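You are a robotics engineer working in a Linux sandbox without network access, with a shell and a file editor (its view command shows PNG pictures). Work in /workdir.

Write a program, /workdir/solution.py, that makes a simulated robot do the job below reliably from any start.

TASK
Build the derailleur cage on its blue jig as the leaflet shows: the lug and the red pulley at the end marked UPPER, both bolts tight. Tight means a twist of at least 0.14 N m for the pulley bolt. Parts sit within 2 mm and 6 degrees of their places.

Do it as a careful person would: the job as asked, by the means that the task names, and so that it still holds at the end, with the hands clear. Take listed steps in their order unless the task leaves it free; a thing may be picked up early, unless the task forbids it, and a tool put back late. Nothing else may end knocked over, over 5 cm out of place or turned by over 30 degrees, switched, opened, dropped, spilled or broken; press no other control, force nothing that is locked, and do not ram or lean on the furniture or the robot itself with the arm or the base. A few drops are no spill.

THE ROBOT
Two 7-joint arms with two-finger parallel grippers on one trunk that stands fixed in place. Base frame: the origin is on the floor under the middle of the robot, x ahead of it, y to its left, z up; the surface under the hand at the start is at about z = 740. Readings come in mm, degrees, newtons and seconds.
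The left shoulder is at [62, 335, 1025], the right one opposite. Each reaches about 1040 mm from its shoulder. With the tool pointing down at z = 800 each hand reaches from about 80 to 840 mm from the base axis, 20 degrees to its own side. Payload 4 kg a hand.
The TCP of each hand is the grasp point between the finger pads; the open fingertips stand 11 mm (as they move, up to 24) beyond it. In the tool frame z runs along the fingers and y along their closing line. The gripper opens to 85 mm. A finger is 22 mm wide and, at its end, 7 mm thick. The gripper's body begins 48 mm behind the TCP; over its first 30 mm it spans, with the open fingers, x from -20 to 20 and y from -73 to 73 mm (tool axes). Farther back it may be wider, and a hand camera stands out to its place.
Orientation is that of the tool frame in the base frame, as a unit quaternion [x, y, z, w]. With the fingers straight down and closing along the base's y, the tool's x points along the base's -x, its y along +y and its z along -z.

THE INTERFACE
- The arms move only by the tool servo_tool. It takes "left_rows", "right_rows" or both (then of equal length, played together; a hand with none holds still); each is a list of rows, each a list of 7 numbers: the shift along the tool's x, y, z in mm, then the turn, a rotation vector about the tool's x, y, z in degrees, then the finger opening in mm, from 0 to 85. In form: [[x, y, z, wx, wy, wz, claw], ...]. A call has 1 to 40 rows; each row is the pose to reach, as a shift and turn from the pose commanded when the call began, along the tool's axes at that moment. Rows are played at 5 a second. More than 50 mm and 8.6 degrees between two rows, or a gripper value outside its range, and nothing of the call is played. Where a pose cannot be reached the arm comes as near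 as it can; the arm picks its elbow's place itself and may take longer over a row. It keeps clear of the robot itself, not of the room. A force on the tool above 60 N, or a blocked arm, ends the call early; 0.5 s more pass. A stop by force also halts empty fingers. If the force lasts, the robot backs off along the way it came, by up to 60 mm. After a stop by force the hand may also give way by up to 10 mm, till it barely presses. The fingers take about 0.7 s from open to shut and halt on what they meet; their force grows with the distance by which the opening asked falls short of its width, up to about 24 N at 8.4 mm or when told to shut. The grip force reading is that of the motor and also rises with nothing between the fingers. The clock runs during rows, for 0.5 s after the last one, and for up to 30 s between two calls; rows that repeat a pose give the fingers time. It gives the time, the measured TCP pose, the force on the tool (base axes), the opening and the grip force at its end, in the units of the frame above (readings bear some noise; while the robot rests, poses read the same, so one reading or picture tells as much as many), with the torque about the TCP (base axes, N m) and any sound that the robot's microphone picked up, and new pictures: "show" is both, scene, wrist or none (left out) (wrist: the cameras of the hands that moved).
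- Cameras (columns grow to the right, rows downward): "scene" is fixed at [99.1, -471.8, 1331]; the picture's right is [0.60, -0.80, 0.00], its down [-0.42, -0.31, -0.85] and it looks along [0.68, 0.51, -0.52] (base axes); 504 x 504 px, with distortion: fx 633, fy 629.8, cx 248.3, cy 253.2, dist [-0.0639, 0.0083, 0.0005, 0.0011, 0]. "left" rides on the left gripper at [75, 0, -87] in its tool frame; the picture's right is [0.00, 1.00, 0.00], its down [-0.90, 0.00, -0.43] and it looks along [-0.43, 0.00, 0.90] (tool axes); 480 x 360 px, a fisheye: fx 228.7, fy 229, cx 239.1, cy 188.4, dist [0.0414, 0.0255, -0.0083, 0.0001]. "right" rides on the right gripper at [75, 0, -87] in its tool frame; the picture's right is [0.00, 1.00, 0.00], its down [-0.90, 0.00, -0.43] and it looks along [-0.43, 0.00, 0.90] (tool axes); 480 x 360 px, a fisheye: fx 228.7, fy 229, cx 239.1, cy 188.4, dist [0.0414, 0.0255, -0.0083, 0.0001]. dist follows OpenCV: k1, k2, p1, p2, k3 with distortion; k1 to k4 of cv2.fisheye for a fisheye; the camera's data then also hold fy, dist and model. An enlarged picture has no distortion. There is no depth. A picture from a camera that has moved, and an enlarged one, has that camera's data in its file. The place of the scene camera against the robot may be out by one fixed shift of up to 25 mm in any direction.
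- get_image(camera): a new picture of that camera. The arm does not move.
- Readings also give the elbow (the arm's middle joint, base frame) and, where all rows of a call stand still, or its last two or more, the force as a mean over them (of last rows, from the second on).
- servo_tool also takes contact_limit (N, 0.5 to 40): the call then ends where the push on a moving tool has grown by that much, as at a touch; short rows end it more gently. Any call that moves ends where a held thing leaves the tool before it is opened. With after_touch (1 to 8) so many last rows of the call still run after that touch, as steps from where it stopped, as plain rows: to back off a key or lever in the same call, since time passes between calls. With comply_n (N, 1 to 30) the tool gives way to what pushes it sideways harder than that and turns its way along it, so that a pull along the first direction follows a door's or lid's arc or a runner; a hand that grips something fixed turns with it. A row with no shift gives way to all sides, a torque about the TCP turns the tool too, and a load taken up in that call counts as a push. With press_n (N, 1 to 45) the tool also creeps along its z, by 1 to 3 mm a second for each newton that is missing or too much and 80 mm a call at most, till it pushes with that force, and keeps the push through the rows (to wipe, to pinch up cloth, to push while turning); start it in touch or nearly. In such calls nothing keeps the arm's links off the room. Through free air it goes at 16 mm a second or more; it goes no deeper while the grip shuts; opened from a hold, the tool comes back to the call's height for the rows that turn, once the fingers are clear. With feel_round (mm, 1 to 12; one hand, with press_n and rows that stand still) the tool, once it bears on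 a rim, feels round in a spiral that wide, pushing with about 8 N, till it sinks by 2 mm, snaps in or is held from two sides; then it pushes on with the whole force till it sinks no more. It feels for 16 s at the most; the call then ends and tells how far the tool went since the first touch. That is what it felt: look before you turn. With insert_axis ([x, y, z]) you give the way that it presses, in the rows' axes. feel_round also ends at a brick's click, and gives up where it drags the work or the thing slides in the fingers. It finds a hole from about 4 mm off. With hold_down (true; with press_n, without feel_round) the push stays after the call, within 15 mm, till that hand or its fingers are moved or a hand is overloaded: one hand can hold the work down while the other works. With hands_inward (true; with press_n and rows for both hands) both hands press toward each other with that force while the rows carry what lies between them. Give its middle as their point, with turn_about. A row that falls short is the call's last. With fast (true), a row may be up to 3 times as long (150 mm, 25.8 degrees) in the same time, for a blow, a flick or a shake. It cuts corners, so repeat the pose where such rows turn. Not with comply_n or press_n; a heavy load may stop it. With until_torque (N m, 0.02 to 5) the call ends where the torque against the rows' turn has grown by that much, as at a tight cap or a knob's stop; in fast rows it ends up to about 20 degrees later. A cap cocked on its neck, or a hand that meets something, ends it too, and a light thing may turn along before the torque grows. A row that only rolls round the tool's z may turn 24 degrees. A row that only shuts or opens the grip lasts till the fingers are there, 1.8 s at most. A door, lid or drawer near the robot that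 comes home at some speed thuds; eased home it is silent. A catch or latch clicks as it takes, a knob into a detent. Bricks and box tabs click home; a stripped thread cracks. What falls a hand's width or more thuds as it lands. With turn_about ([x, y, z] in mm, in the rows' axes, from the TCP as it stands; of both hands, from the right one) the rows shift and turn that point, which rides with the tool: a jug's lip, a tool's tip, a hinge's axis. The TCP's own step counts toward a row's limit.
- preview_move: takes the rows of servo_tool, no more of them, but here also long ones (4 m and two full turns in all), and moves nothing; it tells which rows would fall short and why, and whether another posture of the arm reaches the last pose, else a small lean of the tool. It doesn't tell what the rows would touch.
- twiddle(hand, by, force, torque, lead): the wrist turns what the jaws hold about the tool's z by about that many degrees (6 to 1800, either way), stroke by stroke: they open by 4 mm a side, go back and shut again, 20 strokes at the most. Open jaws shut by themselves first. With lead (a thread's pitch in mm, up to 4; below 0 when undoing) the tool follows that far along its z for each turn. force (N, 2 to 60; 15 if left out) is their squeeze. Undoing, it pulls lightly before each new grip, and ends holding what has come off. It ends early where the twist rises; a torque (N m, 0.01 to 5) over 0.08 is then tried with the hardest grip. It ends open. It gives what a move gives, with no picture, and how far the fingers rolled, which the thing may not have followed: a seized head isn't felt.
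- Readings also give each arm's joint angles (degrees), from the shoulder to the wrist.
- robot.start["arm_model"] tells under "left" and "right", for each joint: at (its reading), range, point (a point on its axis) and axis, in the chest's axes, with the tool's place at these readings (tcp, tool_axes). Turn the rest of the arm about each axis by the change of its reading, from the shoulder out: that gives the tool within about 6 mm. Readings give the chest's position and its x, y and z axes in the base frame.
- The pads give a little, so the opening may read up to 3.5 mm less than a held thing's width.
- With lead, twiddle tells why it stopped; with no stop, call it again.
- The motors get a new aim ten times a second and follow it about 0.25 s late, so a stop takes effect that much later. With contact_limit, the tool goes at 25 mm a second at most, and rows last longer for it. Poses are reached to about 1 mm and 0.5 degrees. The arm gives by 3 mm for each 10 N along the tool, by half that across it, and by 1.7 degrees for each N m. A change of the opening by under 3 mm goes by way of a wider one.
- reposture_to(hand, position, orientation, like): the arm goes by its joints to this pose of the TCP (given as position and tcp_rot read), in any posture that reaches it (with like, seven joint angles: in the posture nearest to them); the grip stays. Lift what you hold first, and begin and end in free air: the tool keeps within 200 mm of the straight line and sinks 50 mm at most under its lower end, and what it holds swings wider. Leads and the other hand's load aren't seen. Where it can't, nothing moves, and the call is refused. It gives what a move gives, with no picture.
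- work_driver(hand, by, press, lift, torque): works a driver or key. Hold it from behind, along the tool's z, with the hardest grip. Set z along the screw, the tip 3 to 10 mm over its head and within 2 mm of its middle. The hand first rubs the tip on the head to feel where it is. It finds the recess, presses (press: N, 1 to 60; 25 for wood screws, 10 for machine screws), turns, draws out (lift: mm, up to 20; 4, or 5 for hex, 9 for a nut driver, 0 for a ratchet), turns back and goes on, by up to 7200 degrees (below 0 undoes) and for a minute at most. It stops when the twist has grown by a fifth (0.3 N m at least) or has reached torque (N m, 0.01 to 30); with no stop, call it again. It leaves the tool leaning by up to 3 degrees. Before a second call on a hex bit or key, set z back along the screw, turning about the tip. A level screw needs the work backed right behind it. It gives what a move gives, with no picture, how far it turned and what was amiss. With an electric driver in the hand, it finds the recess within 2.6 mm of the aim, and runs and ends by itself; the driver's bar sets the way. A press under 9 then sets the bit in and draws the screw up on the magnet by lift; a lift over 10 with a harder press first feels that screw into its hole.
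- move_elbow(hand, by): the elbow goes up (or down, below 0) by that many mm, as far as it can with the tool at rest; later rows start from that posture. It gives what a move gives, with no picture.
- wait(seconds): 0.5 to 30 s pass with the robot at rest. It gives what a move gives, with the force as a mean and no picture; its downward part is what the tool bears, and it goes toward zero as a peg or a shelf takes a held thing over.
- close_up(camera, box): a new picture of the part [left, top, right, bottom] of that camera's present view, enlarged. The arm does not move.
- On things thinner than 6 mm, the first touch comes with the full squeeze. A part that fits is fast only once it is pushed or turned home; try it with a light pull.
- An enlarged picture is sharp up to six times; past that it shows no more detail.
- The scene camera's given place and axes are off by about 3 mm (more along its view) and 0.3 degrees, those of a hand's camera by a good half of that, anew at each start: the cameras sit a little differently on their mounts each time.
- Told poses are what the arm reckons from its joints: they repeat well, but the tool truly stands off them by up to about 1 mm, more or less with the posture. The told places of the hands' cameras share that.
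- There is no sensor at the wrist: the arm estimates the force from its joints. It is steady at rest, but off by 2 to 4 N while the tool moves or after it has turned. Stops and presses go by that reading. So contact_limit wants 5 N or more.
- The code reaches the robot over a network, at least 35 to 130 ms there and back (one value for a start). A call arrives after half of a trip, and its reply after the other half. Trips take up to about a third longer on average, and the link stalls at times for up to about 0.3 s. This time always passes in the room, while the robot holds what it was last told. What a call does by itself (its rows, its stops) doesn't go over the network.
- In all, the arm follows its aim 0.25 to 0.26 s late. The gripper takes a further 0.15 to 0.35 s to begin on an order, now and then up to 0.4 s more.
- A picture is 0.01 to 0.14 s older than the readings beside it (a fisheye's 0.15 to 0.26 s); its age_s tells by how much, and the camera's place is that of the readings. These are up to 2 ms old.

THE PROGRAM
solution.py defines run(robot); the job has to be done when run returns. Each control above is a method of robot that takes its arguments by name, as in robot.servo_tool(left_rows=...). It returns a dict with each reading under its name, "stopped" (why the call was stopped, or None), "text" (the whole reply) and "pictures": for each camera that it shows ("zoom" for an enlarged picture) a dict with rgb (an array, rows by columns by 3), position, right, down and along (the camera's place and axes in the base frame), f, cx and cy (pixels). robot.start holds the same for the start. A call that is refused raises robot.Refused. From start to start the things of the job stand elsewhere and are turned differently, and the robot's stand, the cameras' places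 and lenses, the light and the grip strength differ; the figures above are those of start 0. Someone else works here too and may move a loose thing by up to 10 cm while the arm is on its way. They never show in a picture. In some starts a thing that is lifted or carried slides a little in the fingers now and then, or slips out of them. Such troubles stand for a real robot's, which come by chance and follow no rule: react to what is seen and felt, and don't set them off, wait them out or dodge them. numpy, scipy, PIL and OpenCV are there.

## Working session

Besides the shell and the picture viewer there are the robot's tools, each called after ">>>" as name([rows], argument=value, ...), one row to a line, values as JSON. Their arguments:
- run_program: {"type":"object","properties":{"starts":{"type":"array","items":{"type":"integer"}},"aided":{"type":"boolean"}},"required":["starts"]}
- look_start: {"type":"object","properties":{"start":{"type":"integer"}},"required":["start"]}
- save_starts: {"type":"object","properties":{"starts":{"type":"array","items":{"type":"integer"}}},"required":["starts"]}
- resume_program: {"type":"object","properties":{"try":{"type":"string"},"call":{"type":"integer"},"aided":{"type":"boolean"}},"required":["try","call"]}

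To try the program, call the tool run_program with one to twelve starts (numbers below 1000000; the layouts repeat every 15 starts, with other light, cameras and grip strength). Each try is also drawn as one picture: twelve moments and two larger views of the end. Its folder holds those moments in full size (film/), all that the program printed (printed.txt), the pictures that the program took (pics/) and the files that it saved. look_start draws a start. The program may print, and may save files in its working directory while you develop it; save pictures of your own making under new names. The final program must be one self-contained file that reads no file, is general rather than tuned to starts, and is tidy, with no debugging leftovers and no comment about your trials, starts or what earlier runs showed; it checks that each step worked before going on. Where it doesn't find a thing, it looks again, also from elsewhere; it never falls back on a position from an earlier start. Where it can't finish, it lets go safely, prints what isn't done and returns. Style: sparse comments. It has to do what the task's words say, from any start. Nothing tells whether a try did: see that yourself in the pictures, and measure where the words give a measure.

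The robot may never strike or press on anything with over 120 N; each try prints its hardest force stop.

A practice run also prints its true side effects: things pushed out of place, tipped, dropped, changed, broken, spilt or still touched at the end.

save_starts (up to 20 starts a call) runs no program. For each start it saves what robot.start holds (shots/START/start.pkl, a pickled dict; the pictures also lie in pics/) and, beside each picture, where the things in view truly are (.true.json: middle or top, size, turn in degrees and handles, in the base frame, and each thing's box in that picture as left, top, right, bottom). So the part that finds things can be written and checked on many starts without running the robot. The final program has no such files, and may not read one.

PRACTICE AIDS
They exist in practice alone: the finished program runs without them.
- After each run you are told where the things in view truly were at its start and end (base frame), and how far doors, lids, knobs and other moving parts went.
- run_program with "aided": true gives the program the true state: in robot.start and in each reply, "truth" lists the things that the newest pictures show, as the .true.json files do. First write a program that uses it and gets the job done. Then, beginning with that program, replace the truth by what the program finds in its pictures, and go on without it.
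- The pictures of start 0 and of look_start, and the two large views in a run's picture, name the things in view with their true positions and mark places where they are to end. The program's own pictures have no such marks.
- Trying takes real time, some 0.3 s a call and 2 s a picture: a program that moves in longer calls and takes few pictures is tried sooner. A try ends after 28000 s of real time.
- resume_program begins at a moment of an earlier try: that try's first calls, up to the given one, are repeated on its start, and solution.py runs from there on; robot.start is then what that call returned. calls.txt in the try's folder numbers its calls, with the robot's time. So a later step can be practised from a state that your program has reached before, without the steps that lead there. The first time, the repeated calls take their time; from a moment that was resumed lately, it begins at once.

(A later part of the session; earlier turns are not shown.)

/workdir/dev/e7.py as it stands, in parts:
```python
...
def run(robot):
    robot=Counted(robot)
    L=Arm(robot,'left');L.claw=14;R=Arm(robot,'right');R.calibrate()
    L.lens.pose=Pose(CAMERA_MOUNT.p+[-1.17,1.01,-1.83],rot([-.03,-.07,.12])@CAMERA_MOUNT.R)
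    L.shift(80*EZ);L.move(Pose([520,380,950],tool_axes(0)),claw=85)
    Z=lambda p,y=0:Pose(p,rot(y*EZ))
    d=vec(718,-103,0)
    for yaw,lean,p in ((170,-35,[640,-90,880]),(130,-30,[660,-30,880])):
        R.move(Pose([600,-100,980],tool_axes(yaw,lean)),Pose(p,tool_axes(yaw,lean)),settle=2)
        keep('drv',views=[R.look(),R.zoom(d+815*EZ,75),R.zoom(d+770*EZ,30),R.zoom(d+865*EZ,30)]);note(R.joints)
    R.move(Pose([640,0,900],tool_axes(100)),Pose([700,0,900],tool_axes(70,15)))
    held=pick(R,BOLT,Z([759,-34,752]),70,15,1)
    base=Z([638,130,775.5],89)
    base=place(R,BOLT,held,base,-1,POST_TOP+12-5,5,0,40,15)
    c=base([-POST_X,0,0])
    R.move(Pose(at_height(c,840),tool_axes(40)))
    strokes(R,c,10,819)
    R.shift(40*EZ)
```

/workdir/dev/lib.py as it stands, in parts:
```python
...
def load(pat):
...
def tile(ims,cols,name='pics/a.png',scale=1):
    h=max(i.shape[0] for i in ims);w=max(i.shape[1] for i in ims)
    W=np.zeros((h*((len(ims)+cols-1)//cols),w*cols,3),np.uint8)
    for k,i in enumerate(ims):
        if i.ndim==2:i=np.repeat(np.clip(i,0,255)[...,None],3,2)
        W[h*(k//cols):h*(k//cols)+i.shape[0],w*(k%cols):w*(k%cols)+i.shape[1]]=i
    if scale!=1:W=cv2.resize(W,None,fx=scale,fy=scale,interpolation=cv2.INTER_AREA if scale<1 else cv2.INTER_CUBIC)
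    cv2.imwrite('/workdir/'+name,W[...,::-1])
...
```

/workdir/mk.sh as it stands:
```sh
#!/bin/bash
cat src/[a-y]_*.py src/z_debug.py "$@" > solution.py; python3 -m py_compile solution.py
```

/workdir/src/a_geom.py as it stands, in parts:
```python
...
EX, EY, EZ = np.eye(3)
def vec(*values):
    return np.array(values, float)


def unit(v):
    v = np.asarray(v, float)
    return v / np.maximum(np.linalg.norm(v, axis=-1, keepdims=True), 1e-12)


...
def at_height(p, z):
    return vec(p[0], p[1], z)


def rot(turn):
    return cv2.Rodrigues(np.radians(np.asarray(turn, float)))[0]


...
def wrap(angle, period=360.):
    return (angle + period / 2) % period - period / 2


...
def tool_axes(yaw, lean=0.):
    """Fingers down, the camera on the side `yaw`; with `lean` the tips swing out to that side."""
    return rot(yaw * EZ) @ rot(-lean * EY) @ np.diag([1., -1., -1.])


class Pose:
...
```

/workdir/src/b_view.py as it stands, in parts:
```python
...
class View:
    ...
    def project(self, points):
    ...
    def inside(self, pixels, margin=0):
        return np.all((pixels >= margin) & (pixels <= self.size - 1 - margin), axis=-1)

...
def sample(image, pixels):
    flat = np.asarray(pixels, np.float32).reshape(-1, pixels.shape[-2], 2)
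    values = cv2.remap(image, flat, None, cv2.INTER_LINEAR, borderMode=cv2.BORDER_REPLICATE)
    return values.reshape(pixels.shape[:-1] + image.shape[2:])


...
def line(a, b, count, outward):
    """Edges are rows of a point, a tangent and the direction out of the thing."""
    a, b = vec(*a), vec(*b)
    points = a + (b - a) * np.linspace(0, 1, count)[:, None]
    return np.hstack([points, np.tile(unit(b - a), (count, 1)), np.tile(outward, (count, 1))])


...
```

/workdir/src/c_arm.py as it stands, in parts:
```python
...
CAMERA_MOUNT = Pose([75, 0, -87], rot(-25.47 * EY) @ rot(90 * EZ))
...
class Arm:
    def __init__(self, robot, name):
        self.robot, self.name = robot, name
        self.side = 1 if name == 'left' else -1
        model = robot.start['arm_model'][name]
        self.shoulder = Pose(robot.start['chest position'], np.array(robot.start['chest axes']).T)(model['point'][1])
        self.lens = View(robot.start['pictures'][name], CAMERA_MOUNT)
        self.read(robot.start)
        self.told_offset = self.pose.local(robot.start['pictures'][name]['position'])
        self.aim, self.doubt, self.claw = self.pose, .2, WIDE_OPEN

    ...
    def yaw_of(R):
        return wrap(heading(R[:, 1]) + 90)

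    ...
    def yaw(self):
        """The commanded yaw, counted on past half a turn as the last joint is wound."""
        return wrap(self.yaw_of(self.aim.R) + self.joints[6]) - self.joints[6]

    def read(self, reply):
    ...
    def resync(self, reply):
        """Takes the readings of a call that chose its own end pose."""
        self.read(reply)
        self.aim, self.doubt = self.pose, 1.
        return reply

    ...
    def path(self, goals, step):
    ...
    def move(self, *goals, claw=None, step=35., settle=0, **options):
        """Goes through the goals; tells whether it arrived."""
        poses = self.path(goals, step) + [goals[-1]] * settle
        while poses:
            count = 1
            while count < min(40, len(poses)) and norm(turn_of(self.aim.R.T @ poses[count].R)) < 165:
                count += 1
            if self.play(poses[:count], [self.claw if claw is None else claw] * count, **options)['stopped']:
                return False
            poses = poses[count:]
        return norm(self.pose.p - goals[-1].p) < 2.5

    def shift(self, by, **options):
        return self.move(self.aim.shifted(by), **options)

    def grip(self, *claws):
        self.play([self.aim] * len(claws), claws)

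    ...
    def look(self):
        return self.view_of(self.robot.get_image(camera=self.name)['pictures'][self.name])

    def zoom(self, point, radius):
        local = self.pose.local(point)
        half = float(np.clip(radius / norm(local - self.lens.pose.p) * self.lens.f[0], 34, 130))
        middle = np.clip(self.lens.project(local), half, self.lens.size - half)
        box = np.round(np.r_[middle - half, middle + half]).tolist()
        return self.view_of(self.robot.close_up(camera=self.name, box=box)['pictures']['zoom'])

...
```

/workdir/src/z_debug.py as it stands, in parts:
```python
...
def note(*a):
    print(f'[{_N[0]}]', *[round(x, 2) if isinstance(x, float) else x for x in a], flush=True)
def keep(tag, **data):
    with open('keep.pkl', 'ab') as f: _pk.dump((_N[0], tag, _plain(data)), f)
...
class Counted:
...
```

>>> resume_program(try="012_start10", call=290, aided=true)

```text
start 10: the program crashed; ended at 441 s after 15 calls; force stops 0; side effects: none; picture: runs/014_start10/film.png
truly, at the start (base frame, mm): outer cage plate middle [601.0, 314.0, 767.0], turned -90.0 degrees; inner cage plate middle [698.0, 314.0, 761.0], turned -87.0 degrees; upper pulley middle [658.0, -15.0, 762.0], turned -90.0 degrees; pulley bush middle [610.0, -15.0, 762.0], turned -90.0 degrees; dust shield middle [576.0, 2.0, 761.0], turned -90.0 degrees; dust shield middle [576.0, -74.0, 761.0], turned -90.0 degrees; lower pulley middle [658.0, -93.0, 762.0], turned -90.0 degrees; pulley bush middle [610.0, -95.0, 762.0], turned -90.0 degrees; dust shield middle [576.0, -36.0, 761.0], turned -90.0 degrees; dust shield middle [576.0, -112.0, 761.0], turned -89.0 degrees; pulley bolt middle [740.0, 66.0, 747.0], turned -81.0 degrees; pulley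 bolt middle [759.0, -34.0, 747.0], turned -26.0 degrees; nineteen tooth sprocket middle [578.0, -256.0, 788.0], turned 90.0 degrees; hex driver middle [718.0, -103.0, 815.0], turned -90.0 degrees; seventeen tooth sprocket middle [633.0, -256.0, 784.0], turned 90.0 degrees; twenty-five tooth sprocket middle [687.0, -257.0, 801.0], turned 90.0 degrees
truly, at the end (base frame, mm): outer cage plate middle [641.0, 134.0, 781.0], turned -91.0 degrees; inner cage plate middle [638.0, 130.0, 787.0], turned -91.0 degrees; upper pulley middle [638.0, 176.0, 781.0], turned -91.0 degrees; lower pulley middle [637.0, 83.0, 780.0], turned -57.0 degrees; dust shield middle [635.0, 99.0, 778.0], turned -38.0 degrees; pulley bolt middle [638.0, 176.0, 787.0], turned -49.0 degrees; pulley bolt middle [759.0, -34.0, 747.0], turned -26.0 degrees; hex driver middle [718.0, -103.0, 815.0], turned -90.0 degrees; twenty-five tooth sprocket middle [687.0, -257.0, 801.0], turned 90.0 degrees; seventeen tooth sprocket middle [633.0, -256.0, 784.0], turned 90.0 degrees; nineteen tooth sprocket middle [578.0, -256.0, 788.0], turned 90.0 degrees; twenty-one tooth sprocket middle [633.0, -372.0, 793.0], turned 90.0 degrees; fifteen tooth sprocket middle [578.0, -372.0, 780.0], turned 90.0 degrees; leaflet middle [886.0, 219.0, 873.0], turned -96.0 degrees
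[5] calibration right 0.86 [ 2.21 -0.88 -2.09] [-0.06  0.05  0.06]
[13] [ 20.5  40.7 -20.6  95.2  68.8  39.3  83. ]
[14]   servo_tool right hand out of reach, approached as far as the arm can: row 10 (row 10: joint 7 at its end (1 is at the shoulder); short by 1.0 mm and 4.0 degrees)
Traceback (most recent call last):
  File "solution.py", line 675, in run
    R.move(Pose([600,-100,980],tool_axes(yaw,lean)),Pose(p,tool_axes(yaw,lean)),settle=2)
    ~~~~~~^^^^^^^^^^^^^^^^^^^^^^^^^^^^^^^^^^^^^^^^^^^^^^^^^^^^^^^^^^^^^^^^^^^^^^^^^^^^^^^
  File "solution.py", line 388, in move
    if self.play(poses[:count], [self.claw if claw is None else claw] * count, **options)['stopped']:
       ~~~~~~~~~^^^^^^^^^^^^^^^^^^^^^^^^^^^^^^^^^^^^^^^^^^^^^^^^^^^^^^^^^^^^^^^^^^^^^^^^^
  File "solution.py", line 355, in play
    reply = self.read(self.robot.servo_tool(**{f'{self.name}_rows': np.round(rows, 4).tolist()}, **options))
                      ~~~~~~~~~~~~~~~~~~~~~^^^^^^^^^^^^^^^^^^^^^^^^^^^^^^^^^^^^^^^^^^^^^^^^^^^^^^^^^^^^^^^^
  File "solution.py", line 595, in call
    r = f(**k)
Refused: row 1 steps farther than a row can; nothing moved
```

```bash
cd /workdir && python3 - <<'EOF'
import pickle
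st=pickle.load(open('shots/0/start.pkl','rb'))
for n in ('left','right'): print(st['arm_model'][n])
s=open('src/c_arm.py').read()
s=s.replace("        return wrap(self.yaw_of(self.aim.R) + self.joints[6]) - self.joints[6]","        wound = -self.side * self.joints[6]\n        return wound + wrap(self.yaw_of(self.aim.R) - wound)")
s=s.replace("""            poses = poses[count:]
""","""            poses = self.path(poses[count:count + 1], step + 3) + poses[count + 1:]
""")
open('src/c_arm.py','w').write(s)
EOF
./mk.sh dev/e3lib.py dev/e7.py
```

```text
{'at': [19.83, 22.21, -19.47, 70.76, 7.23, 88.21, 141.74], 'range': [[-175.0, 175.0], [-126.0, 126.0], [-175.0, 175.0], [2.0, 145.0], [-175.0, 175.0], [-117.0, 117.0], [-175.0, 175.0]], 'point': [[60.0, 330.0, -128.4], [61.8, 335.1, 0.0], [138.8, 314.1, 194.8], [209.7, 282.1, 390.3], [369.6, 148.4, 384.6], [452.7, 82.8, 381.3], [452.5, 82.6, 213.8]], 'axis': [[0.0, 0.0, -1.0], [0.3392, 0.9407, 0.0], [0.3556, -0.1282, 0.9258], [0.6101, 0.7822, -0.126], [0.7856, -0.6179, -0.0314], [0.6182, 0.786, -0.0002], [-0.0003, -0.0001, -1.0]], 'slides': [False, False, False, False, False, False, False], 'tcp': [452.5, 82.6, 71.8], 'tool_axes': [[-1.0, -0.0013, 0.0003], [-0.0013, 1.0, -0.0001], [-0.0003, -0.0001, -1.0]]}
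{'at': [35.37, 26.46, 58.95, 94.26, -23.57, 72.7, -151.9], 'range': [[-175.0, 175.0], [-126.0, 126.0], [-175.0, 175.0], [2.0, 145.0], [-175.0, 175.0], [-117.0, 117.0], [-175.0, 175.0]], 'point': [[60.0, -330.0, -128.4], [63.1, -334.4, 0.0], [143.2, -285.3, 188.3], [221.8, -225.6, 374.3], [399.6, -313.7, 310.2], [488.9, -361.2, 278.9], [489.3, -361.1, 111.4]], 'axis': [[0.0, 0.0, 1.0], [-0.5788, 0.8155, 0.0], [-0.3633, -0.2579, -0.8953], [0.327, 0.8645, -0.3817], [-0.843, 0.4494, 0.2956], [0.4705, 0.8824, 0.0003], [-0.0017, 0.0006, 1.0]], 'slides': [False, False, False, False, False, False, False], 'tcp': [489.5, -361.2, -30.6], 'tool_axes': [[-1.0, -0.0006, -0.0017], [-0.0006, 1.0, -0.0006], [0.0017, -0.0006, -1.0]]}
```

>>> resume_program(try="012_start10", call=290, aided=true)

```text
start 10: the program crashed; ended at 450 s after 25 calls; force stops 0; side effects: none; picture: runs/015_start10/film.png
truly, at the start (base frame, mm): outer cage plate middle [601.0, 314.0, 767.0], turned -90.0 degrees; inner cage plate middle [698.0, 314.0, 761.0], turned -87.0 degrees; upper pulley middle [658.0, -15.0, 762.0], turned -90.0 degrees; pulley bush middle [610.0, -15.0, 762.0], turned -90.0 degrees; dust shield middle [576.0, 2.0, 761.0], turned -90.0 degrees; dust shield middle [576.0, -74.0, 761.0], turned -90.0 degrees; lower pulley middle [658.0, -93.0, 762.0], turned -90.0 degrees; pulley bush middle [610.0, -95.0, 762.0], turned -90.0 degrees; dust shield middle [576.0, -36.0, 761.0], turned -90.0 degrees; dust shield middle [576.0, -112.0, 761.0], turned -89.0 degrees; pulley bolt middle [740.0, 66.0, 747.0], turned -81.0 degrees; pulley bolt middle [759.0, -34.0, 747.0], turned -26.0 degrees; nineteen tooth sprocket middle [578.0, -256.0, 788.0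], turned 90.0 degrees; hex driver middle [718.0, -103.0, 815.0], turned -90.0 degrees; seventeen tooth sprocket middle [633.0, -256.0, 784.0], turned 90.0 degrees; twenty-five tooth sprocket middle [687.0, -257.0, 801.0], turned 90.0 degrees
truly, at the end (base frame, mm): outer cage plate middle [641.0, 134.0, 781.0], turned -91.0 degrees; inner cage plate middle [638.0, 130.0, 787.0], turned -91.0 degrees; upper pulley middle [638.0, 176.0, 781.0], turned -91.0 degrees; lower pulley middle [637.0, 83.0, 780.0], turned -57.0 degrees; dust shield middle [635.0, 99.0, 778.0], turned -38.0 degrees; pulley bolt middle [638.0, 176.0, 787.0], turned -49.0 degrees; pulley bolt middle [759.0, -34.0, 747.0], turned -26.0 degrees; hex driver middle [717.0, -104.0, 816.0], turned -90.0 degrees; twenty-five tooth sprocket middle [687.0, -257.0, 801.0], turned 90.0 degrees; seventeen tooth sprocket middle [633.0, -256.0, 784.0], turned 90.0 degrees; leaflet middle [886.0, 219.0, 873.0], turned -96.0 degrees; nineteen tooth sprocket middle [578.0, -256.0, 788.0], turned 90.0 degrees; twenty-one tooth sprocket middle [633.0, -372.0, 793.0], turned 90.0 degrees; fifteen tooth sprocket middle [578.0, -372.0, 780.0], turned 90.0 degrees
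[5] calibration right 0.86 [ 2.21 -0.88 -2.09] [-0.06  0.05  0.06]
[13] [ 20.7  40.7 -20.6  95.2  68.8  39.5  82.8]
[18] [ 33.4  58.8 -17.2  50.9  45.8  78.1  74.6]
[21] pre bolt [759.06 -35.25 752.  ] d [ 0.06 -1.25 -0.  ] -0.01 0.01 0.78
[22]   servo_tool stopped in row 3 (right hand): touch
[23] gripped 0.0 [0.3 1.8 2. ] [ 2.47  1.07 40.33]
Traceback (most recent call last):
  File "solution.py", line 679, in run
    held=pick(R,BOLT,Z([759,-34,752]),70,15,1)
  File "solution.py", line 626, in pick
    q,h=measure(A,kind,A.pose@held,'lifted',(5,5,.3,.5,.5,3))
        ~~~~~~~^^^^^^^^^^^^^^^^^^^^^^^^^^^^^^^^^^^^^^^^^^^^^^
  File "solution.py", line 613, in measure
    p=slide_search(vs[0],kind.outline,[pose],span)[0][1]
      ~~~~~~~~~~~~~~~~~~~~~~~~~~~~~~~~~~~~~~~~~~~~^^^
IndexError: list index out of range
```

```bash
cd /workdir && cat runs/015_start10/printed.txt | head -20; python3 - <<'EOF'
exec(open('dev/lib.py').read())
D=load('015*')
tile([v.rgb for d in D if d['tag']=='drv' for v in d['views']],4)
EOF
```

```text
[5] calibration right 0.86 [ 2.21 -0.88 -2.09] [-0.06  0.05  0.06]
[13] [ 20.7  40.7 -20.6  95.2  68.8  39.5  82.8]
[18] [ 33.4  58.8 -17.2  50.9  45.8  78.1  74.6]
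[21] pre bolt [759.06 -35.25 752.  ] d [ 0.06 -1.25 -0.  ] -0.01 0.01 0.78
[22]   servo_tool stopped in row 3 (right hand): touch
[23] gripped 0.0 [0.3 1.8 2. ] [ 2.47  1.07 40.33]
Traceback (most recent call last):
  File "solution.py", line 679, in run
    held=pick(R,BOLT,Z([759,-34,752]),70,15,1)
  File "solution.py", line 626, in pick
    q,h=measure(A,kind,A.pose@held,'lifted',(5,5,.3,.5,.5,3))
        ~~~~~~~^^^^^^^^^^^^^^^^^^^^^^^^^^^^^^^^^^^^^^^^^^^^^^
  File "solution.py", line 613, in measure
    p=slide_search(vs[0],kind.outline,[pose],span)[0][1]
      ~~~~~~~~~~~~~~~~~~~~~~~~~~~~~~~~~~~~~~~~~~~~^^^
IndexError: list index out of range
```

View /workdir/pics/a.png

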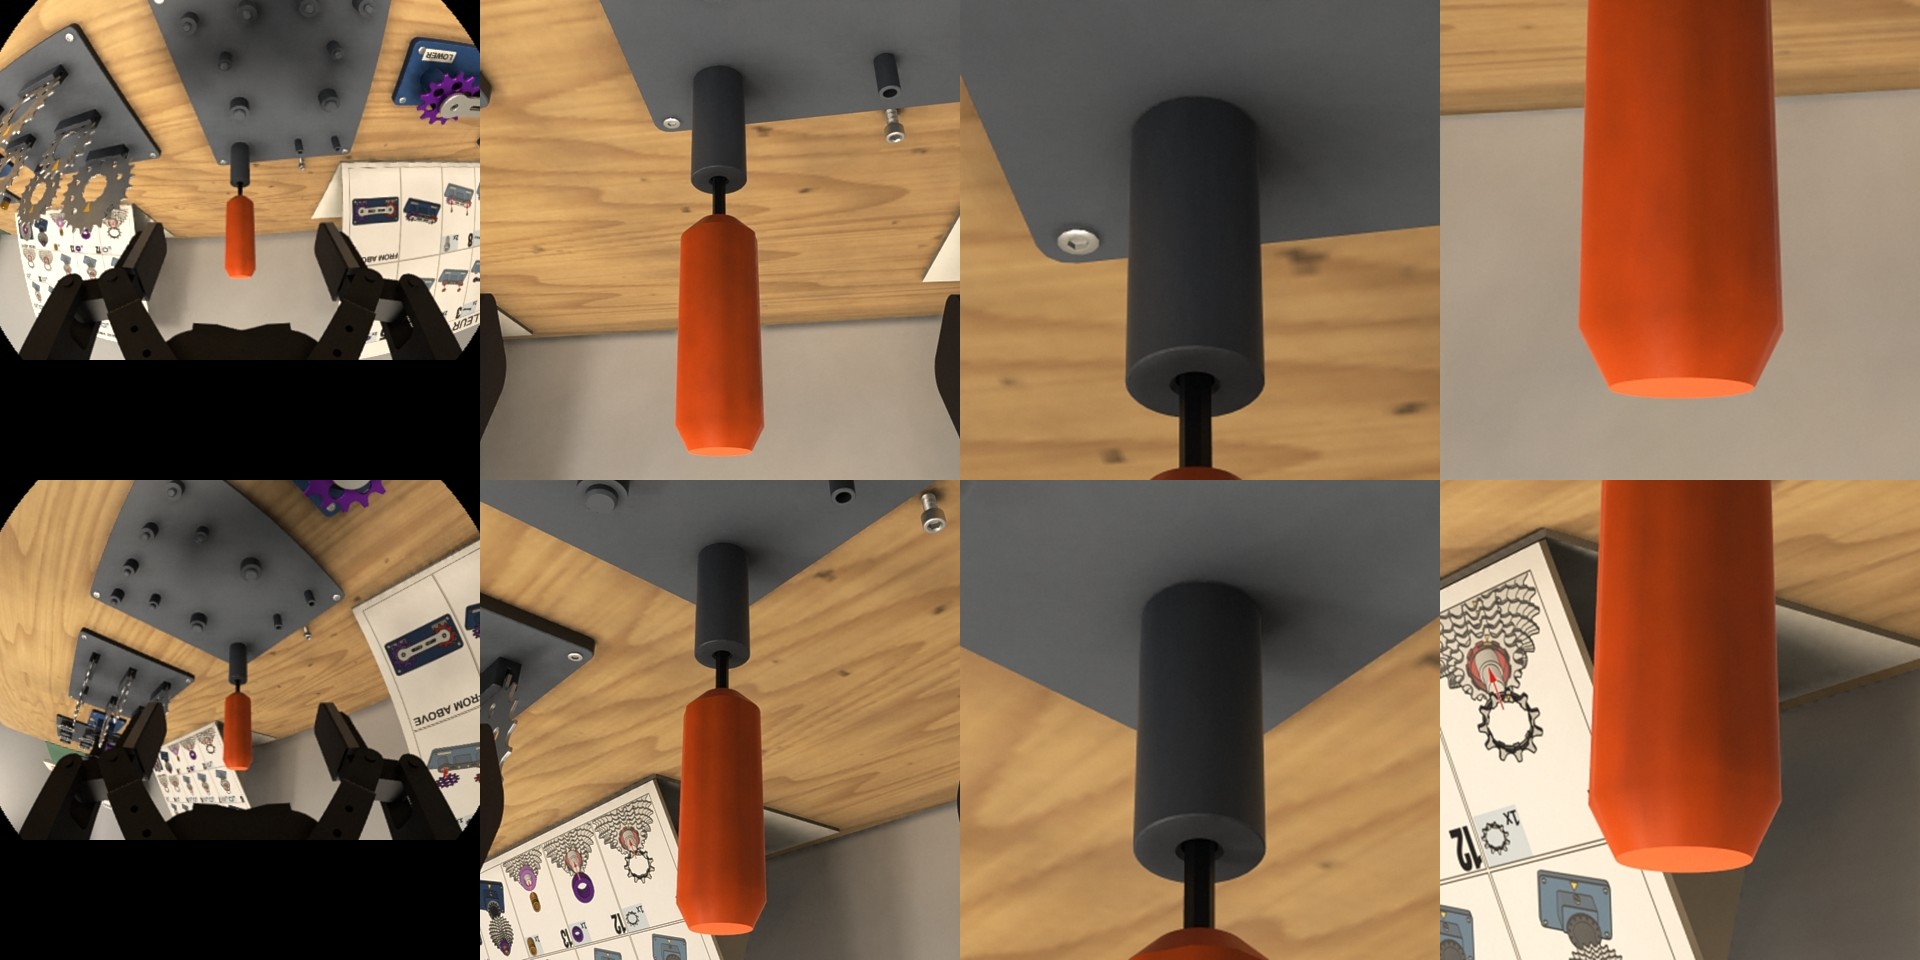

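```bash
cd /workdir && python3 - <<'EOF'
exec(open('dev/lib.py').read())
D=[d for d in load('015*') if d['tag']=='drv']
ims=[]
c=vec(718.5,-103,0)
for d in D:
  for v in d['views'][1:]:
    u=unit(np.cross(EZ,c-at_height(v.pose.p,0)))
    S,Z=np.meshgrid(np.arange(-20,20,.125),np.arange(890,740,-.125))
    P=c+S[...,None]*u+Z[...,None]*EZ
    px=v.project(P);im=np.clip(sample(v.rgb,px)*v.inside(px)[...,None]*1.6,0,255).astype(np.uint8).copy()
    for z in range(750,890,10):
        r=int((890-z)*8);cv2.line(im,(0,r),(30,r),(0,255,0));cv2.putText(im,str(z),(0,r-2),0,.4,(0,255,0))
        for s in (-13,-10,0,10,13):cv2.circle(im,(int((s+20)*8),r),1,(0,255,255),-1)
    ims.append(im)
tile(ims,6)
EOF
python3 - <<'EOF'
s=open('/workdir/dev/e7.py').read()
a=s.index("    for yaw,lean,p in");b=s.index("    held=pick")
s=s[:a]+"    R.move(Pose([600,-100,980],tool_axes(10)),Pose([700,0,900],tool_axes(5,20)))\n"+s[b:]
s=s.replace("752]),70,15,1","752]),5,20,1").replace("5,0,40,15)","5,0,40,20)")
open('/workdir/dev/e7.py','w').write(s)
EOF
./mk.sh dev/e3lib.py dev/e7.py
```

```text
(no output)
```

View /workdir/pics/a.png

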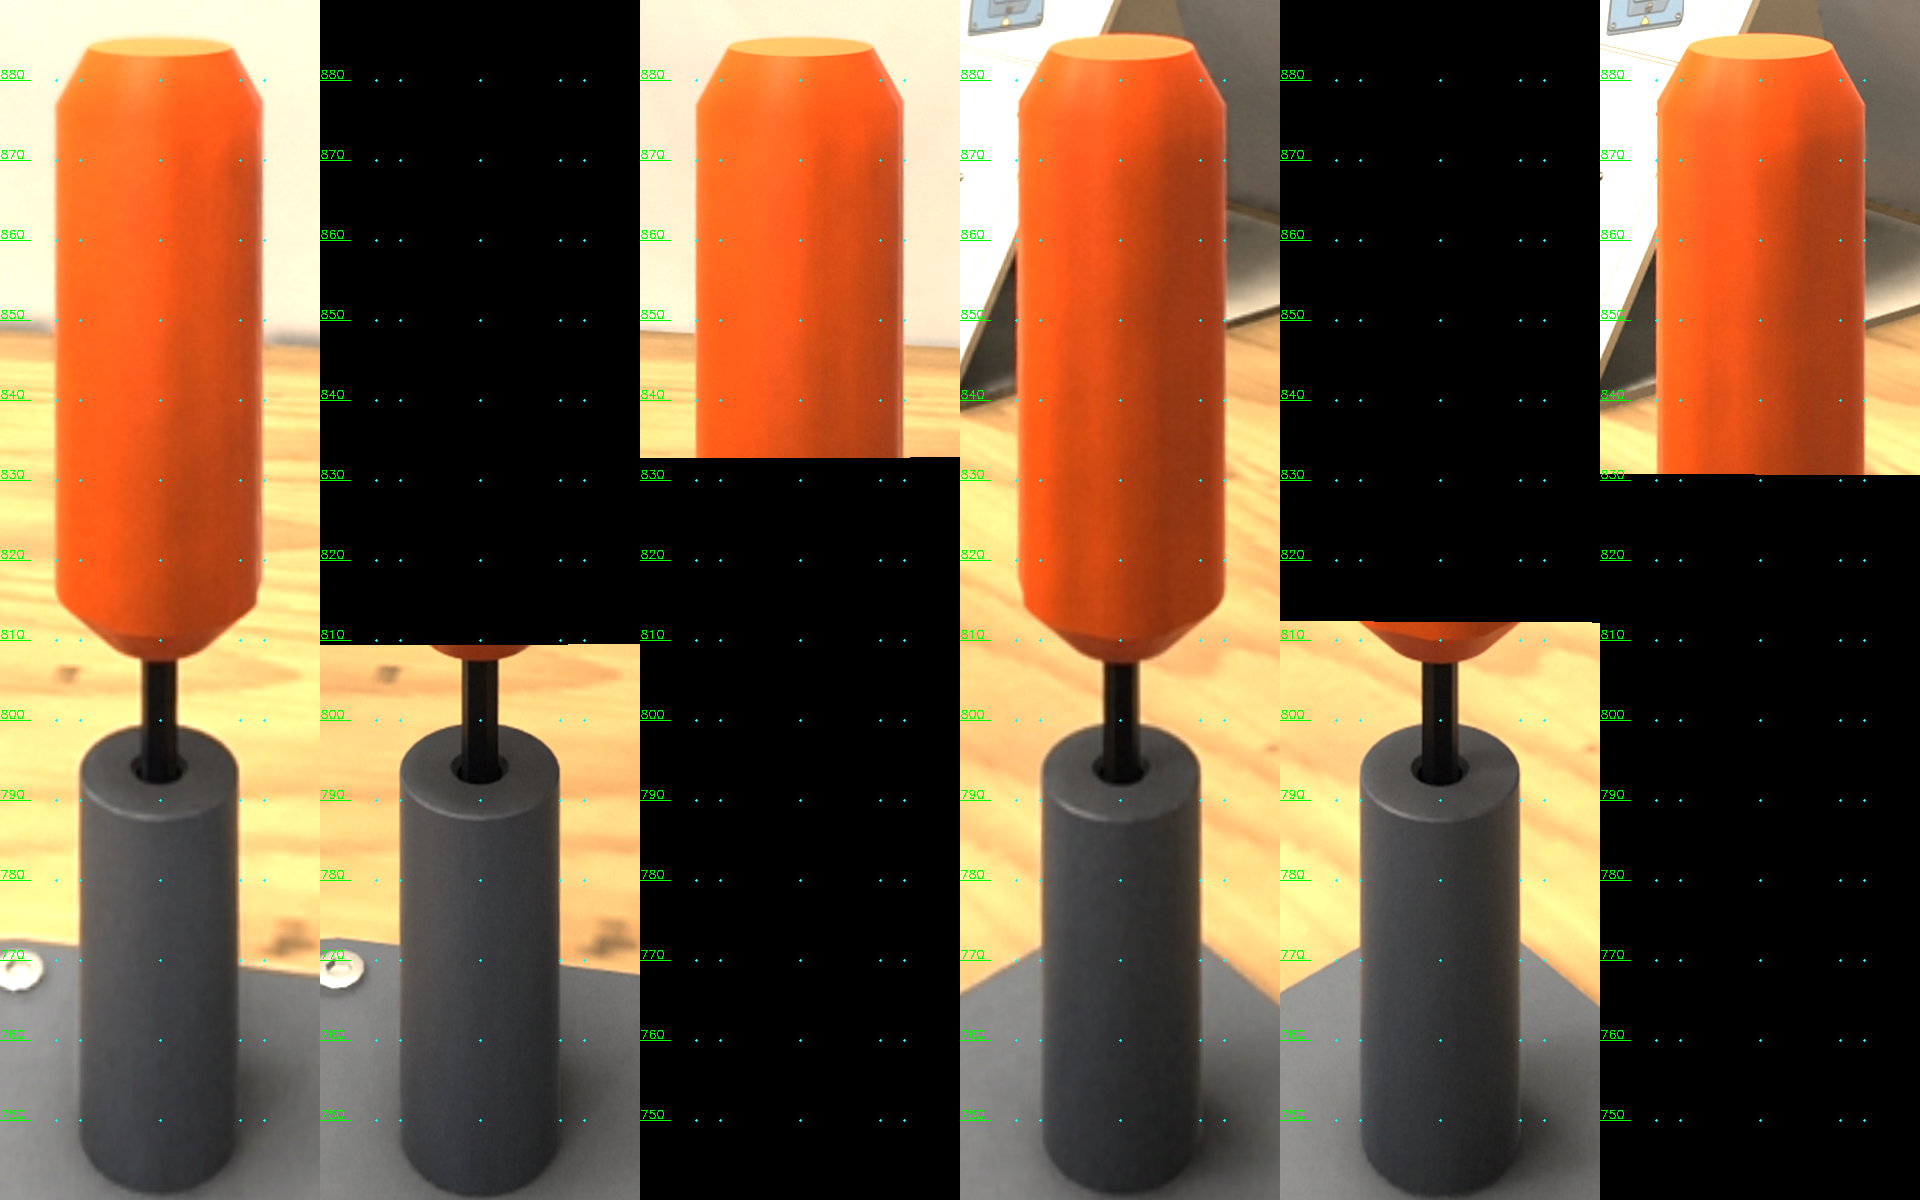

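>>> resume_program(try="012_start10", call=290, aided=true)

```text
start 10: the program ran to its end; ended at 629 s after 95 calls; force stops 0; side effects: none; picture: runs/016_start10/film.png
truly, at the start (base frame, mm): outer cage plate middle [601.0, 314.0, 767.0], turned -90.0 degrees; inner cage plate middle [698.0, 314.0, 761.0], turned -87.0 degrees; upper pulley middle [658.0, -15.0, 762.0], turned -90.0 degrees; pulley bush middle [610.0, -15.0, 762.0], turned -90.0 degrees; dust shield middle [576.0, 2.0, 761.0], turned -90.0 degrees; dust shield middle [576.0, -74.0, 761.0], turned -90.0 degrees; lower pulley middle [658.0, -93.0, 762.0], turned -90.0 degrees; pulley bush middle [610.0, -95.0, 762.0], turned -90.0 degrees; dust shield middle [576.0, -36.0, 761.0], turned -90.0 degrees; dust shield middle [576.0, -112.0, 761.0], turned -89.0 degrees; pulley bolt middle [740.0, 66.0, 747.0], turned -81.0 degrees; pulley bolt middle [759.0, -34.0, 747.0], turned -26.0 degrees; nineteen tooth sprocket middle [578.0, -256.0, 788.0], turned 90.0 degrees; hex driver middle [718.0, -103.0, 815.0], turned -90.0 degrees; seventeen tooth sprocket middle [633.0, -256.0, 784.0], turned 90.0 degrees; twenty-five tooth sprocket middle [687.0, -257.0, 801.0], turned 90.0 degrees
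truly, at the end (base frame, mm): outer cage plate middle [641.0, 135.0, 781.0], turned -91.0 degrees; inner cage plate middle [638.0, 130.0, 787.0], turned -91.0 degrees; upper pulley middle [639.0, 177.0, 781.0], turned -91.0 degrees; lower pulley middle [638.0, 84.0, 780.0], turned -57.0 degrees; dust shield middle [635.0, 100.0, 778.0], turned -39.0 degrees; pulley bolt middle [639.0, 176.0, 787.0], turned -49.0 degrees; pulley bolt middle [638.0, 84.0, 787.0], turned 19.0 degrees; hex driver middle [717.0, -103.0, 816.0], turned -85.0 degrees; leaflet middle [886.0, 219.0, 873.0], turned -96.0 degrees; seventeen tooth sprocket middle [633.0, -256.0, 784.0], turned 90.0 degrees; twenty-five tooth sprocket middle [687.0, -257.0, 801.0], turned 90.0 degrees; nineteen tooth sprocket middle [578.0, -256.0, 788.0], turned 90.0 degrees
779.0, 794.0]), ('pulley bo', [637.0, 84.0, 791.0], 127.0, 0, [784.0, 799.0]), ('hex drive', [717.0, -103.0, 816.0], -85.0, 2, [748.0, 883.0])]
[38] [('outer cag', [641.0, 134.0, 781.0], -91.0, 0, [774.0, 788.0]), ('pulley bo', [639.0, 176.0, 787.0], -49.0, 0, [779.0, 794.0]), ('pulley bo', [638.0, 84.0, 790.0], -113.0, 0, [783.0, 798.0]), ('hex drive', [717.0, -103.0, 816.0], -85.0, 2, [748.0, 883.0])]
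[45] [('outer cag', [641.0, 134.0, 781.0], -91.0, 0, [774.0, 788.0]), ('pulley bo', [639.0, 176.0, 787.0], -49.0, 0, [779.0, 794.0]), ('pulley bo', [637.0, 84.0, 790.0], 5.0, 0, [782.0, 797.0]), ('hex drive', [717.0, -103.0, 816.0], -85.0, 2, [748.0, 883.0])]
[52] [('outer cag', [641.0, 135.0, 781.0], -89.0, 0, [774.0, 788.0]), ('pulley bo', [638.0, 176.0, 787.0], -48.0, 0, [779.0, 794.0]), ('pulley bo', [639.0, 84.0, 789.0], 121.0, 0, [782.0, 797.0]), ('hex drive', [717.0, -103.0, 816.0], -85.0, 2, [748.0, 883.0])]
[59] [('outer cag', [641.0, 134.0, 781.0], -91.0, 0, [774.0, 788.0]), ('pulley bo', [639.0, 176.0, 787.0], -49.0, 0, [779.0, 794.0]), ('pulley bo', [637.0, 84.0, 789.0], -127.0, 0, [781.0, 796.0]), ('hex drive', [717.0, -103.0, 816.0], -85.0, 2, [748.0, 883.0])]
[66] [('outer cag', [641.0, 134.0, 781.0], -91.0, 0, [774.0, 788.0]), ('pulley bo', [639.0, 176.0, 787.0], -49.0, 0, [779.0, 794.0]), ('pulley bo', [637.0, 84.0, 788.0], -8.0, 0, [781.0, 796.0]), ('hex drive', [717.0, -103.0, 816.0], -85.0, 2, [748.0, 883.0])]
[73] [('outer cag', [641.0, 134.0, 781.0], -89.0, 0, [774.0, 788.0]), ('pulley bo', [638.0, 176.0, 787.0], -48.0, 0, [779.0, 794.0]), ('pulley bo', [639.0, 84.0, 788.0], 112.0, 0, [780.0, 795.0]), ('hex drive', [717.0, -103.0, 816.0], -85.0, 2, [748.0, 883.0])]
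[80] [('outer cag', [641.0, 134.0, 781.0], -91.0, 0, [774.0, 788.0]), ('pulley bo', [639.0, 176.0, 787.0], -49.0, 0, [779.0, 794.0]), ('pulley bo', [637.0, 84.0, 787.0], -132.0, 0, [780.0, 795.0]), ('hex drive', [717.0, -103.0, 816.0], -85.0, 2, [748.0, 883.0])]
[87] [('outer cag', [641.0, 134.0, 781.0], -91.0, 0, [774.0, 788.0]), ('pulley bo', [639.0, 176.0, 787.0], -50.0, 0, [779.0, 794.0]), ('pulley bo', [637.0, 84.0, 787.0], 19.0, 0, [779.0, 794.0]), ('hex drive', [717.0, -103.0, 816.0], -85.0, 2, [748.0, 883.0])]
[94] [('outer cag', [641.0, 135.0, 781.0], -91.0, 0, [774.0, 788.0]), ('pulley bo', [639.0, 176.0, 787.0], -49.0, 0, [779.0, 794.0]), ('pulley bo', [638.0, 84.0, 787.0], 19.0, 0, [779.0, 794.0]), ('hex drive', [717.0, -103.0, 816.0], -85.0, 2, [748.0, 883.0])]
```

```bash
cd /workdir && tail -1 runs/016_start10/calls.txt; cat > dev/e8.py <<'EOF'
def byaw(robot,cam='scene'):
    robot.get_image(camera=cam)
    return [(t['name'][:3],t['centre'],t['yaw'],t['tilt'],t['foot_top_z'][0]) for t in robot.truth if t['name'] in('pulley bolt','outer cage plate','hex driver') and t['centre'][1]<150]
def run(robot):
    robot=Counted(robot)
    R=Arm(robot,'right');R.claw=16
    R.lens.pose=Pose(CAMERA_MOUNT.p+[2.1,-.87,-2],rot([.06,-.02,-.06])@CAMERA_MOUNT.R)
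    d=vec(717,-103,846);T=tool_axes(20)
    R.move(Pose([600,40,930],T),claw=45)
    R.move(Pose(d+75*EZ,tool_axes(20,3)),Pose(d,T),step=15,settle=1)
    R.grip(0,0,0);note(R.opening,byaw(robot))
    R.move(Pose(d+60*EZ,T),step=6);note(R.opening,byaw(robot))
    tip=R.pose([0,0,98]);keep('tip',views=[R.look(),R.zoom(tip,20)])
    c=vec(638,84,794+6);T=tool_axes(35,2)
    R.move(Pose([640,-50,915],tool_axes(20)),Pose(c-98*T[:,2],T),settle=2);note(R.joints,byaw(robot))
    keep('tip',views=[R.look(),R.zoom(c,20)])
    for tq in (.14,.2,.25,.3,.4,.6):
        R.move(Pose(c-98*T[:,2],T),settle=1)
        r=R.resync(robot.work_driver(hand='right',by=200,press=10,lift=5,torque=tq))
        note(tq,r['time_s'],R.pose.p,R.yaw,R.force,byaw(robot));keep('tip',views=[R.zoom(c,20)])
        R.shift(12*EZ,step=4)
EOF
./mk.sh dev/e3lib.py dev/e8.py
```

```text
385 629.0 s servo_tool
```

>>> resume_program(try="016_start10", call=385, aided=true)

```text
start 10: the program ran to its end; ended at 922 s after 45 calls; force stops 0; side effects: cg driver is still touched; picture: runs/017_start10/film.png
truly, at the start (base frame, mm): outer cage plate middle [601.0, 314.0, 767.0], turned -90.0 degrees; inner cage plate middle [698.0, 314.0, 761.0], turned -87.0 degrees; upper pulley middle [658.0, -15.0, 762.0], turned -90.0 degrees; pulley bush middle [610.0, -15.0, 762.0], turned -90.0 degrees; dust shield middle [576.0, 2.0, 761.0], turned -90.0 degrees; dust shield middle [576.0, -74.0, 761.0], turned -90.0 degrees; lower pulley middle [658.0, -93.0, 762.0], turned -90.0 degrees; pulley bush middle [610.0, -95.0, 762.0], turned -90.0 degrees; dust shield middle [576.0, -36.0, 761.0], turned -90.0 degrees; dust shield middle [576.0, -112.0, 761.0], turned -89.0 degrees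; pulley bolt middle [740.0, 66.0, 747.0], turned -81.0 degrees; pulley bolt middle [759.0, -34.0, 747.0], turned -26.0 degrees; nineteen tooth sprocket middle [578.0, -256.0, 788.0], turned 90.0 degrees; hex driver middle [718.0, -103.0, 815.0], turned -90.0 degrees; seventeen tooth sprocket middle [633.0, -256.0, 784.0], turned 90.0 degrees; twenty-five tooth sprocket middle [687.0, -257.0, 801.0], turned 90.0 degrees
truly, at the end (base frame, mm): outer cage plate middle [701.0, 134.0, 760.0], turned -130.0 degrees; inner cage plate middle [697.0, 133.0, 767.0], turned -130.0 degrees; upper pulley middle [725.0, 168.0, 753.0], turned -127.0 degrees; lower pulley middle [666.0, 98.0, 770.0], turned -96.0 degrees; dust shield middle [684.0, 119.0, 761.0], turned -72.0 degrees; pulley bolt middle [726.0, 168.0, 758.0], turned -88.0 degrees; pulley bolt middle [667.0, 99.0, 775.0], turned -32.0 degrees; hex driver middle [636.0, 86.0, 853.0], turned -71.0 degrees; leaflet middle [886.0, 219.0, 873.0], turned -96.0 degrees; seventeen tooth sprocket middle [633.0, -256.0, 784.0], turned 90.0 degrees; twenty-five tooth sprocket middle [687.0, -257.0, 801.0], turned 90.0 degrees; nineteen tooth sprocket middle [578.0, -256.0, 788.0], turned 90.0 degrees
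[7] 25.2 [('out', [641.0, 135.0, 781.0], -91.0, 0, 774.0), ('pul', [638.0, 84.0, 787.0], 19.0, 0, 779.0), ('hex', [717.0, -102.0, 816.0], -86.0, 2, 748.0)]
[9] 25.2 [('out', [641.0, 135.0, 781.0], -91.0, 0, 774.0), ('pul', [638.0, 84.0, 787.0], 19.0, 0, 779.0), ('hex', [717.0, -103.0, 876.0], -86.0, 1, 808.0)]
[13] [34.  65.1 -7.3 24.4  6.4 88.5 -2.2] [('out', [641.0, 135.0, 781.0], -91.0, 0, 774.0), ('pul', [638.0, 84.0, 787.0], 19.0, 0, 779.0), ('hex', [636.0, 83.0, 869.0], -71.0, 4, 800.0)]
[17]   work_driver turned: 0.0 | stopped: the twist has grown
[18] 0.14 708.3 [634.1  80.5 888.8] 7.03 [ 1.4  0.5 -0.3] [('out', [641.0, 134.0, 782.0], -92.0, 1, 774.0), ('pul', [636.0, 84.0, 787.0], 7.0, 1, 779.0), ('hex', [635.0, 82.0, 859.0], -94.0, 2, 791.0)]
[22]   work_driver turned: 37.0 | stopped: the twist has grown
[23] 0.2 723.9 [635.2  79.6 891.2] -51.35 [-0.9 -0.2  1.5] [('out', [641.0, 134.0, 781.0], -92.0, 0, 774.0), ('pul', [637.0, 84.0, 787.0], 7.0, 0, 779.0), ('hex', [636.0, 81.0, 859.0], -152.0, 3, 790.0)]
[27]   work_driver turned: 18.0 | stopped: the twist has grown
[28] 0.25 741.7 [635.7  79.4 891.4] -55.8 [ 1.8  1.1 -0.2] [('out', [641.0, 134.0, 782.0], -92.0, 1, 774.0), ('pul', [637.0, 84.0, 787.0], 7.0, 1, 779.0), ('hex', [637.0, 80.0, 859.0], -154.0, 3, 790.0)]
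[32]   work_driver turned: 199.0
[33] 0.3 788.4 [635.3  83.5 877.4] -23.41 [ 0.2 -0.2 -2.3] [('out', [698.0, 134.0, 760.0], -131.0, 12, 740.0), ('pul', [665.0, 99.0, 776.0], -33.0, 12, 768.0), ('hex', [637.0, 84.0, 845.0], -122.0, 2, 777.0)]
[37]   work_driver turned: 0.0 | stopped: the bit has found no recess
[38] 0.4 854.7 [638.7  83.5 874. ] 7.47 [-0.7  0.3  0.5] [('out', [701.0, 134.0, 760.0], -130.0, 11, 739.0), ('pul', [667.0, 99.0, 775.0], -32.0, 11, 767.0), ('hex', [640.0, 85.0, 841.0], -92.0, 1, 774.0)]
[42]   work_driver turned: 0.0 | stopped: the bit has found no recess
[43] 0.6 920.2 [634.5  84.1 874. ] 28.97 [-2.8 -0.8  0.9] [('out', [701.0, 134.0, 760.0], -130.0, 11, 739.0), ('pul', [667.0, 99.0, 775.0], -32.0, 11, 767.0), ('hex', [636.0, 86.0, 842.0], -71.0, 1, 774.0)]
```

```bash
cd /workdir && cat runs/017_start10/printed.txt | head -12; python3 - <<'EOF'
exec(open('dev/lib.py').read())
D=load('017*')
tile([v.rgb for d in D for v in d['views']],5,scale=.8)
EOF
```

```text
[7] 25.2 [('out', [641.0, 135.0, 781.0], -91.0, 0, 774.0), ('pul', [638.0, 84.0, 787.0], 19.0, 0, 779.0), ('hex', [717.0, -102.0, 816.0], -86.0, 2, 748.0)]
[9] 25.2 [('out', [641.0, 135.0, 781.0], -91.0, 0, 774.0), ('pul', [638.0, 84.0, 787.0], 19.0, 0, 779.0), ('hex', [717.0, -103.0, 876.0], -86.0, 1, 808.0)]
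[13] [34.  65.1 -7.3 24.4  6.4 88.5 -2.2] [('out', [641.0, 135.0, 781.0], -91.0, 0, 774.0), ('pul', [638.0, 84.0, 787.0], 19.0, 0, 779.0), ('hex', [636.0, 83.0, 869.0], -71.0, 4, 800.0)]
[17]   work_driver turned: 0.0 | stopped: the twist has grown
[18] 0.14 708.3 [634.1  80.5 888.8] 7.03 [ 1.4  0.5 -0.3] [('out', [641.0, 134.0, 782.0], -92.0, 1, 774.0), ('pul', [636.0, 84.0, 787.0], 7.0, 1, 779.0), ('hex', [635.0, 82.0, 859.0], -94.0, 2, 791.0)]
[22]   work_driver turned: 37.0 | stopped: the twist has grown
[23] 0.2 723.9 [635.2  79.6 891.2] -51.35 [-0.9 -0.2  1.5] [('out', [641.0, 134.0, 781.0], -92.0, 0, 774.0), ('pul', [637.0, 84.0, 787.0], 7.0, 0, 779.0), ('hex', [636.0, 81.0, 859.0], -152.0, 3, 790.0)]
[27]   work_driver turned: 18.0 | stopped: the twist has grown
[28] 0.25 741.7 [635.7  79.4 891.4] -55.8 [ 1.8  1.1 -0.2] [('out', [641.0, 134.0, 782.0], -92.0, 1, 774.0), ('pul', [637.0, 84.0, 787.0], 7.0, 1, 779.0), ('hex', [637.0, 80.0, 859.0], -154.0, 3, 790.0)]
[32]   work_driver turned: 199.0
[33] 0.3 788.4 [635.3  83.5 877.4] -23.41 [ 0.2 -0.2 -2.3] [('out', [698.0, 134.0, 760.0], -131.0, 12, 740.0), ('pul', [665.0, 99.0, 776.0], -33.0, 12, 768.0), ('hex', [637.0, 84.0, 845.0], -122.0, 2, 777.0)]
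[37]   work_driver turned: 0.0 | stopped: the bit has found no recess
```

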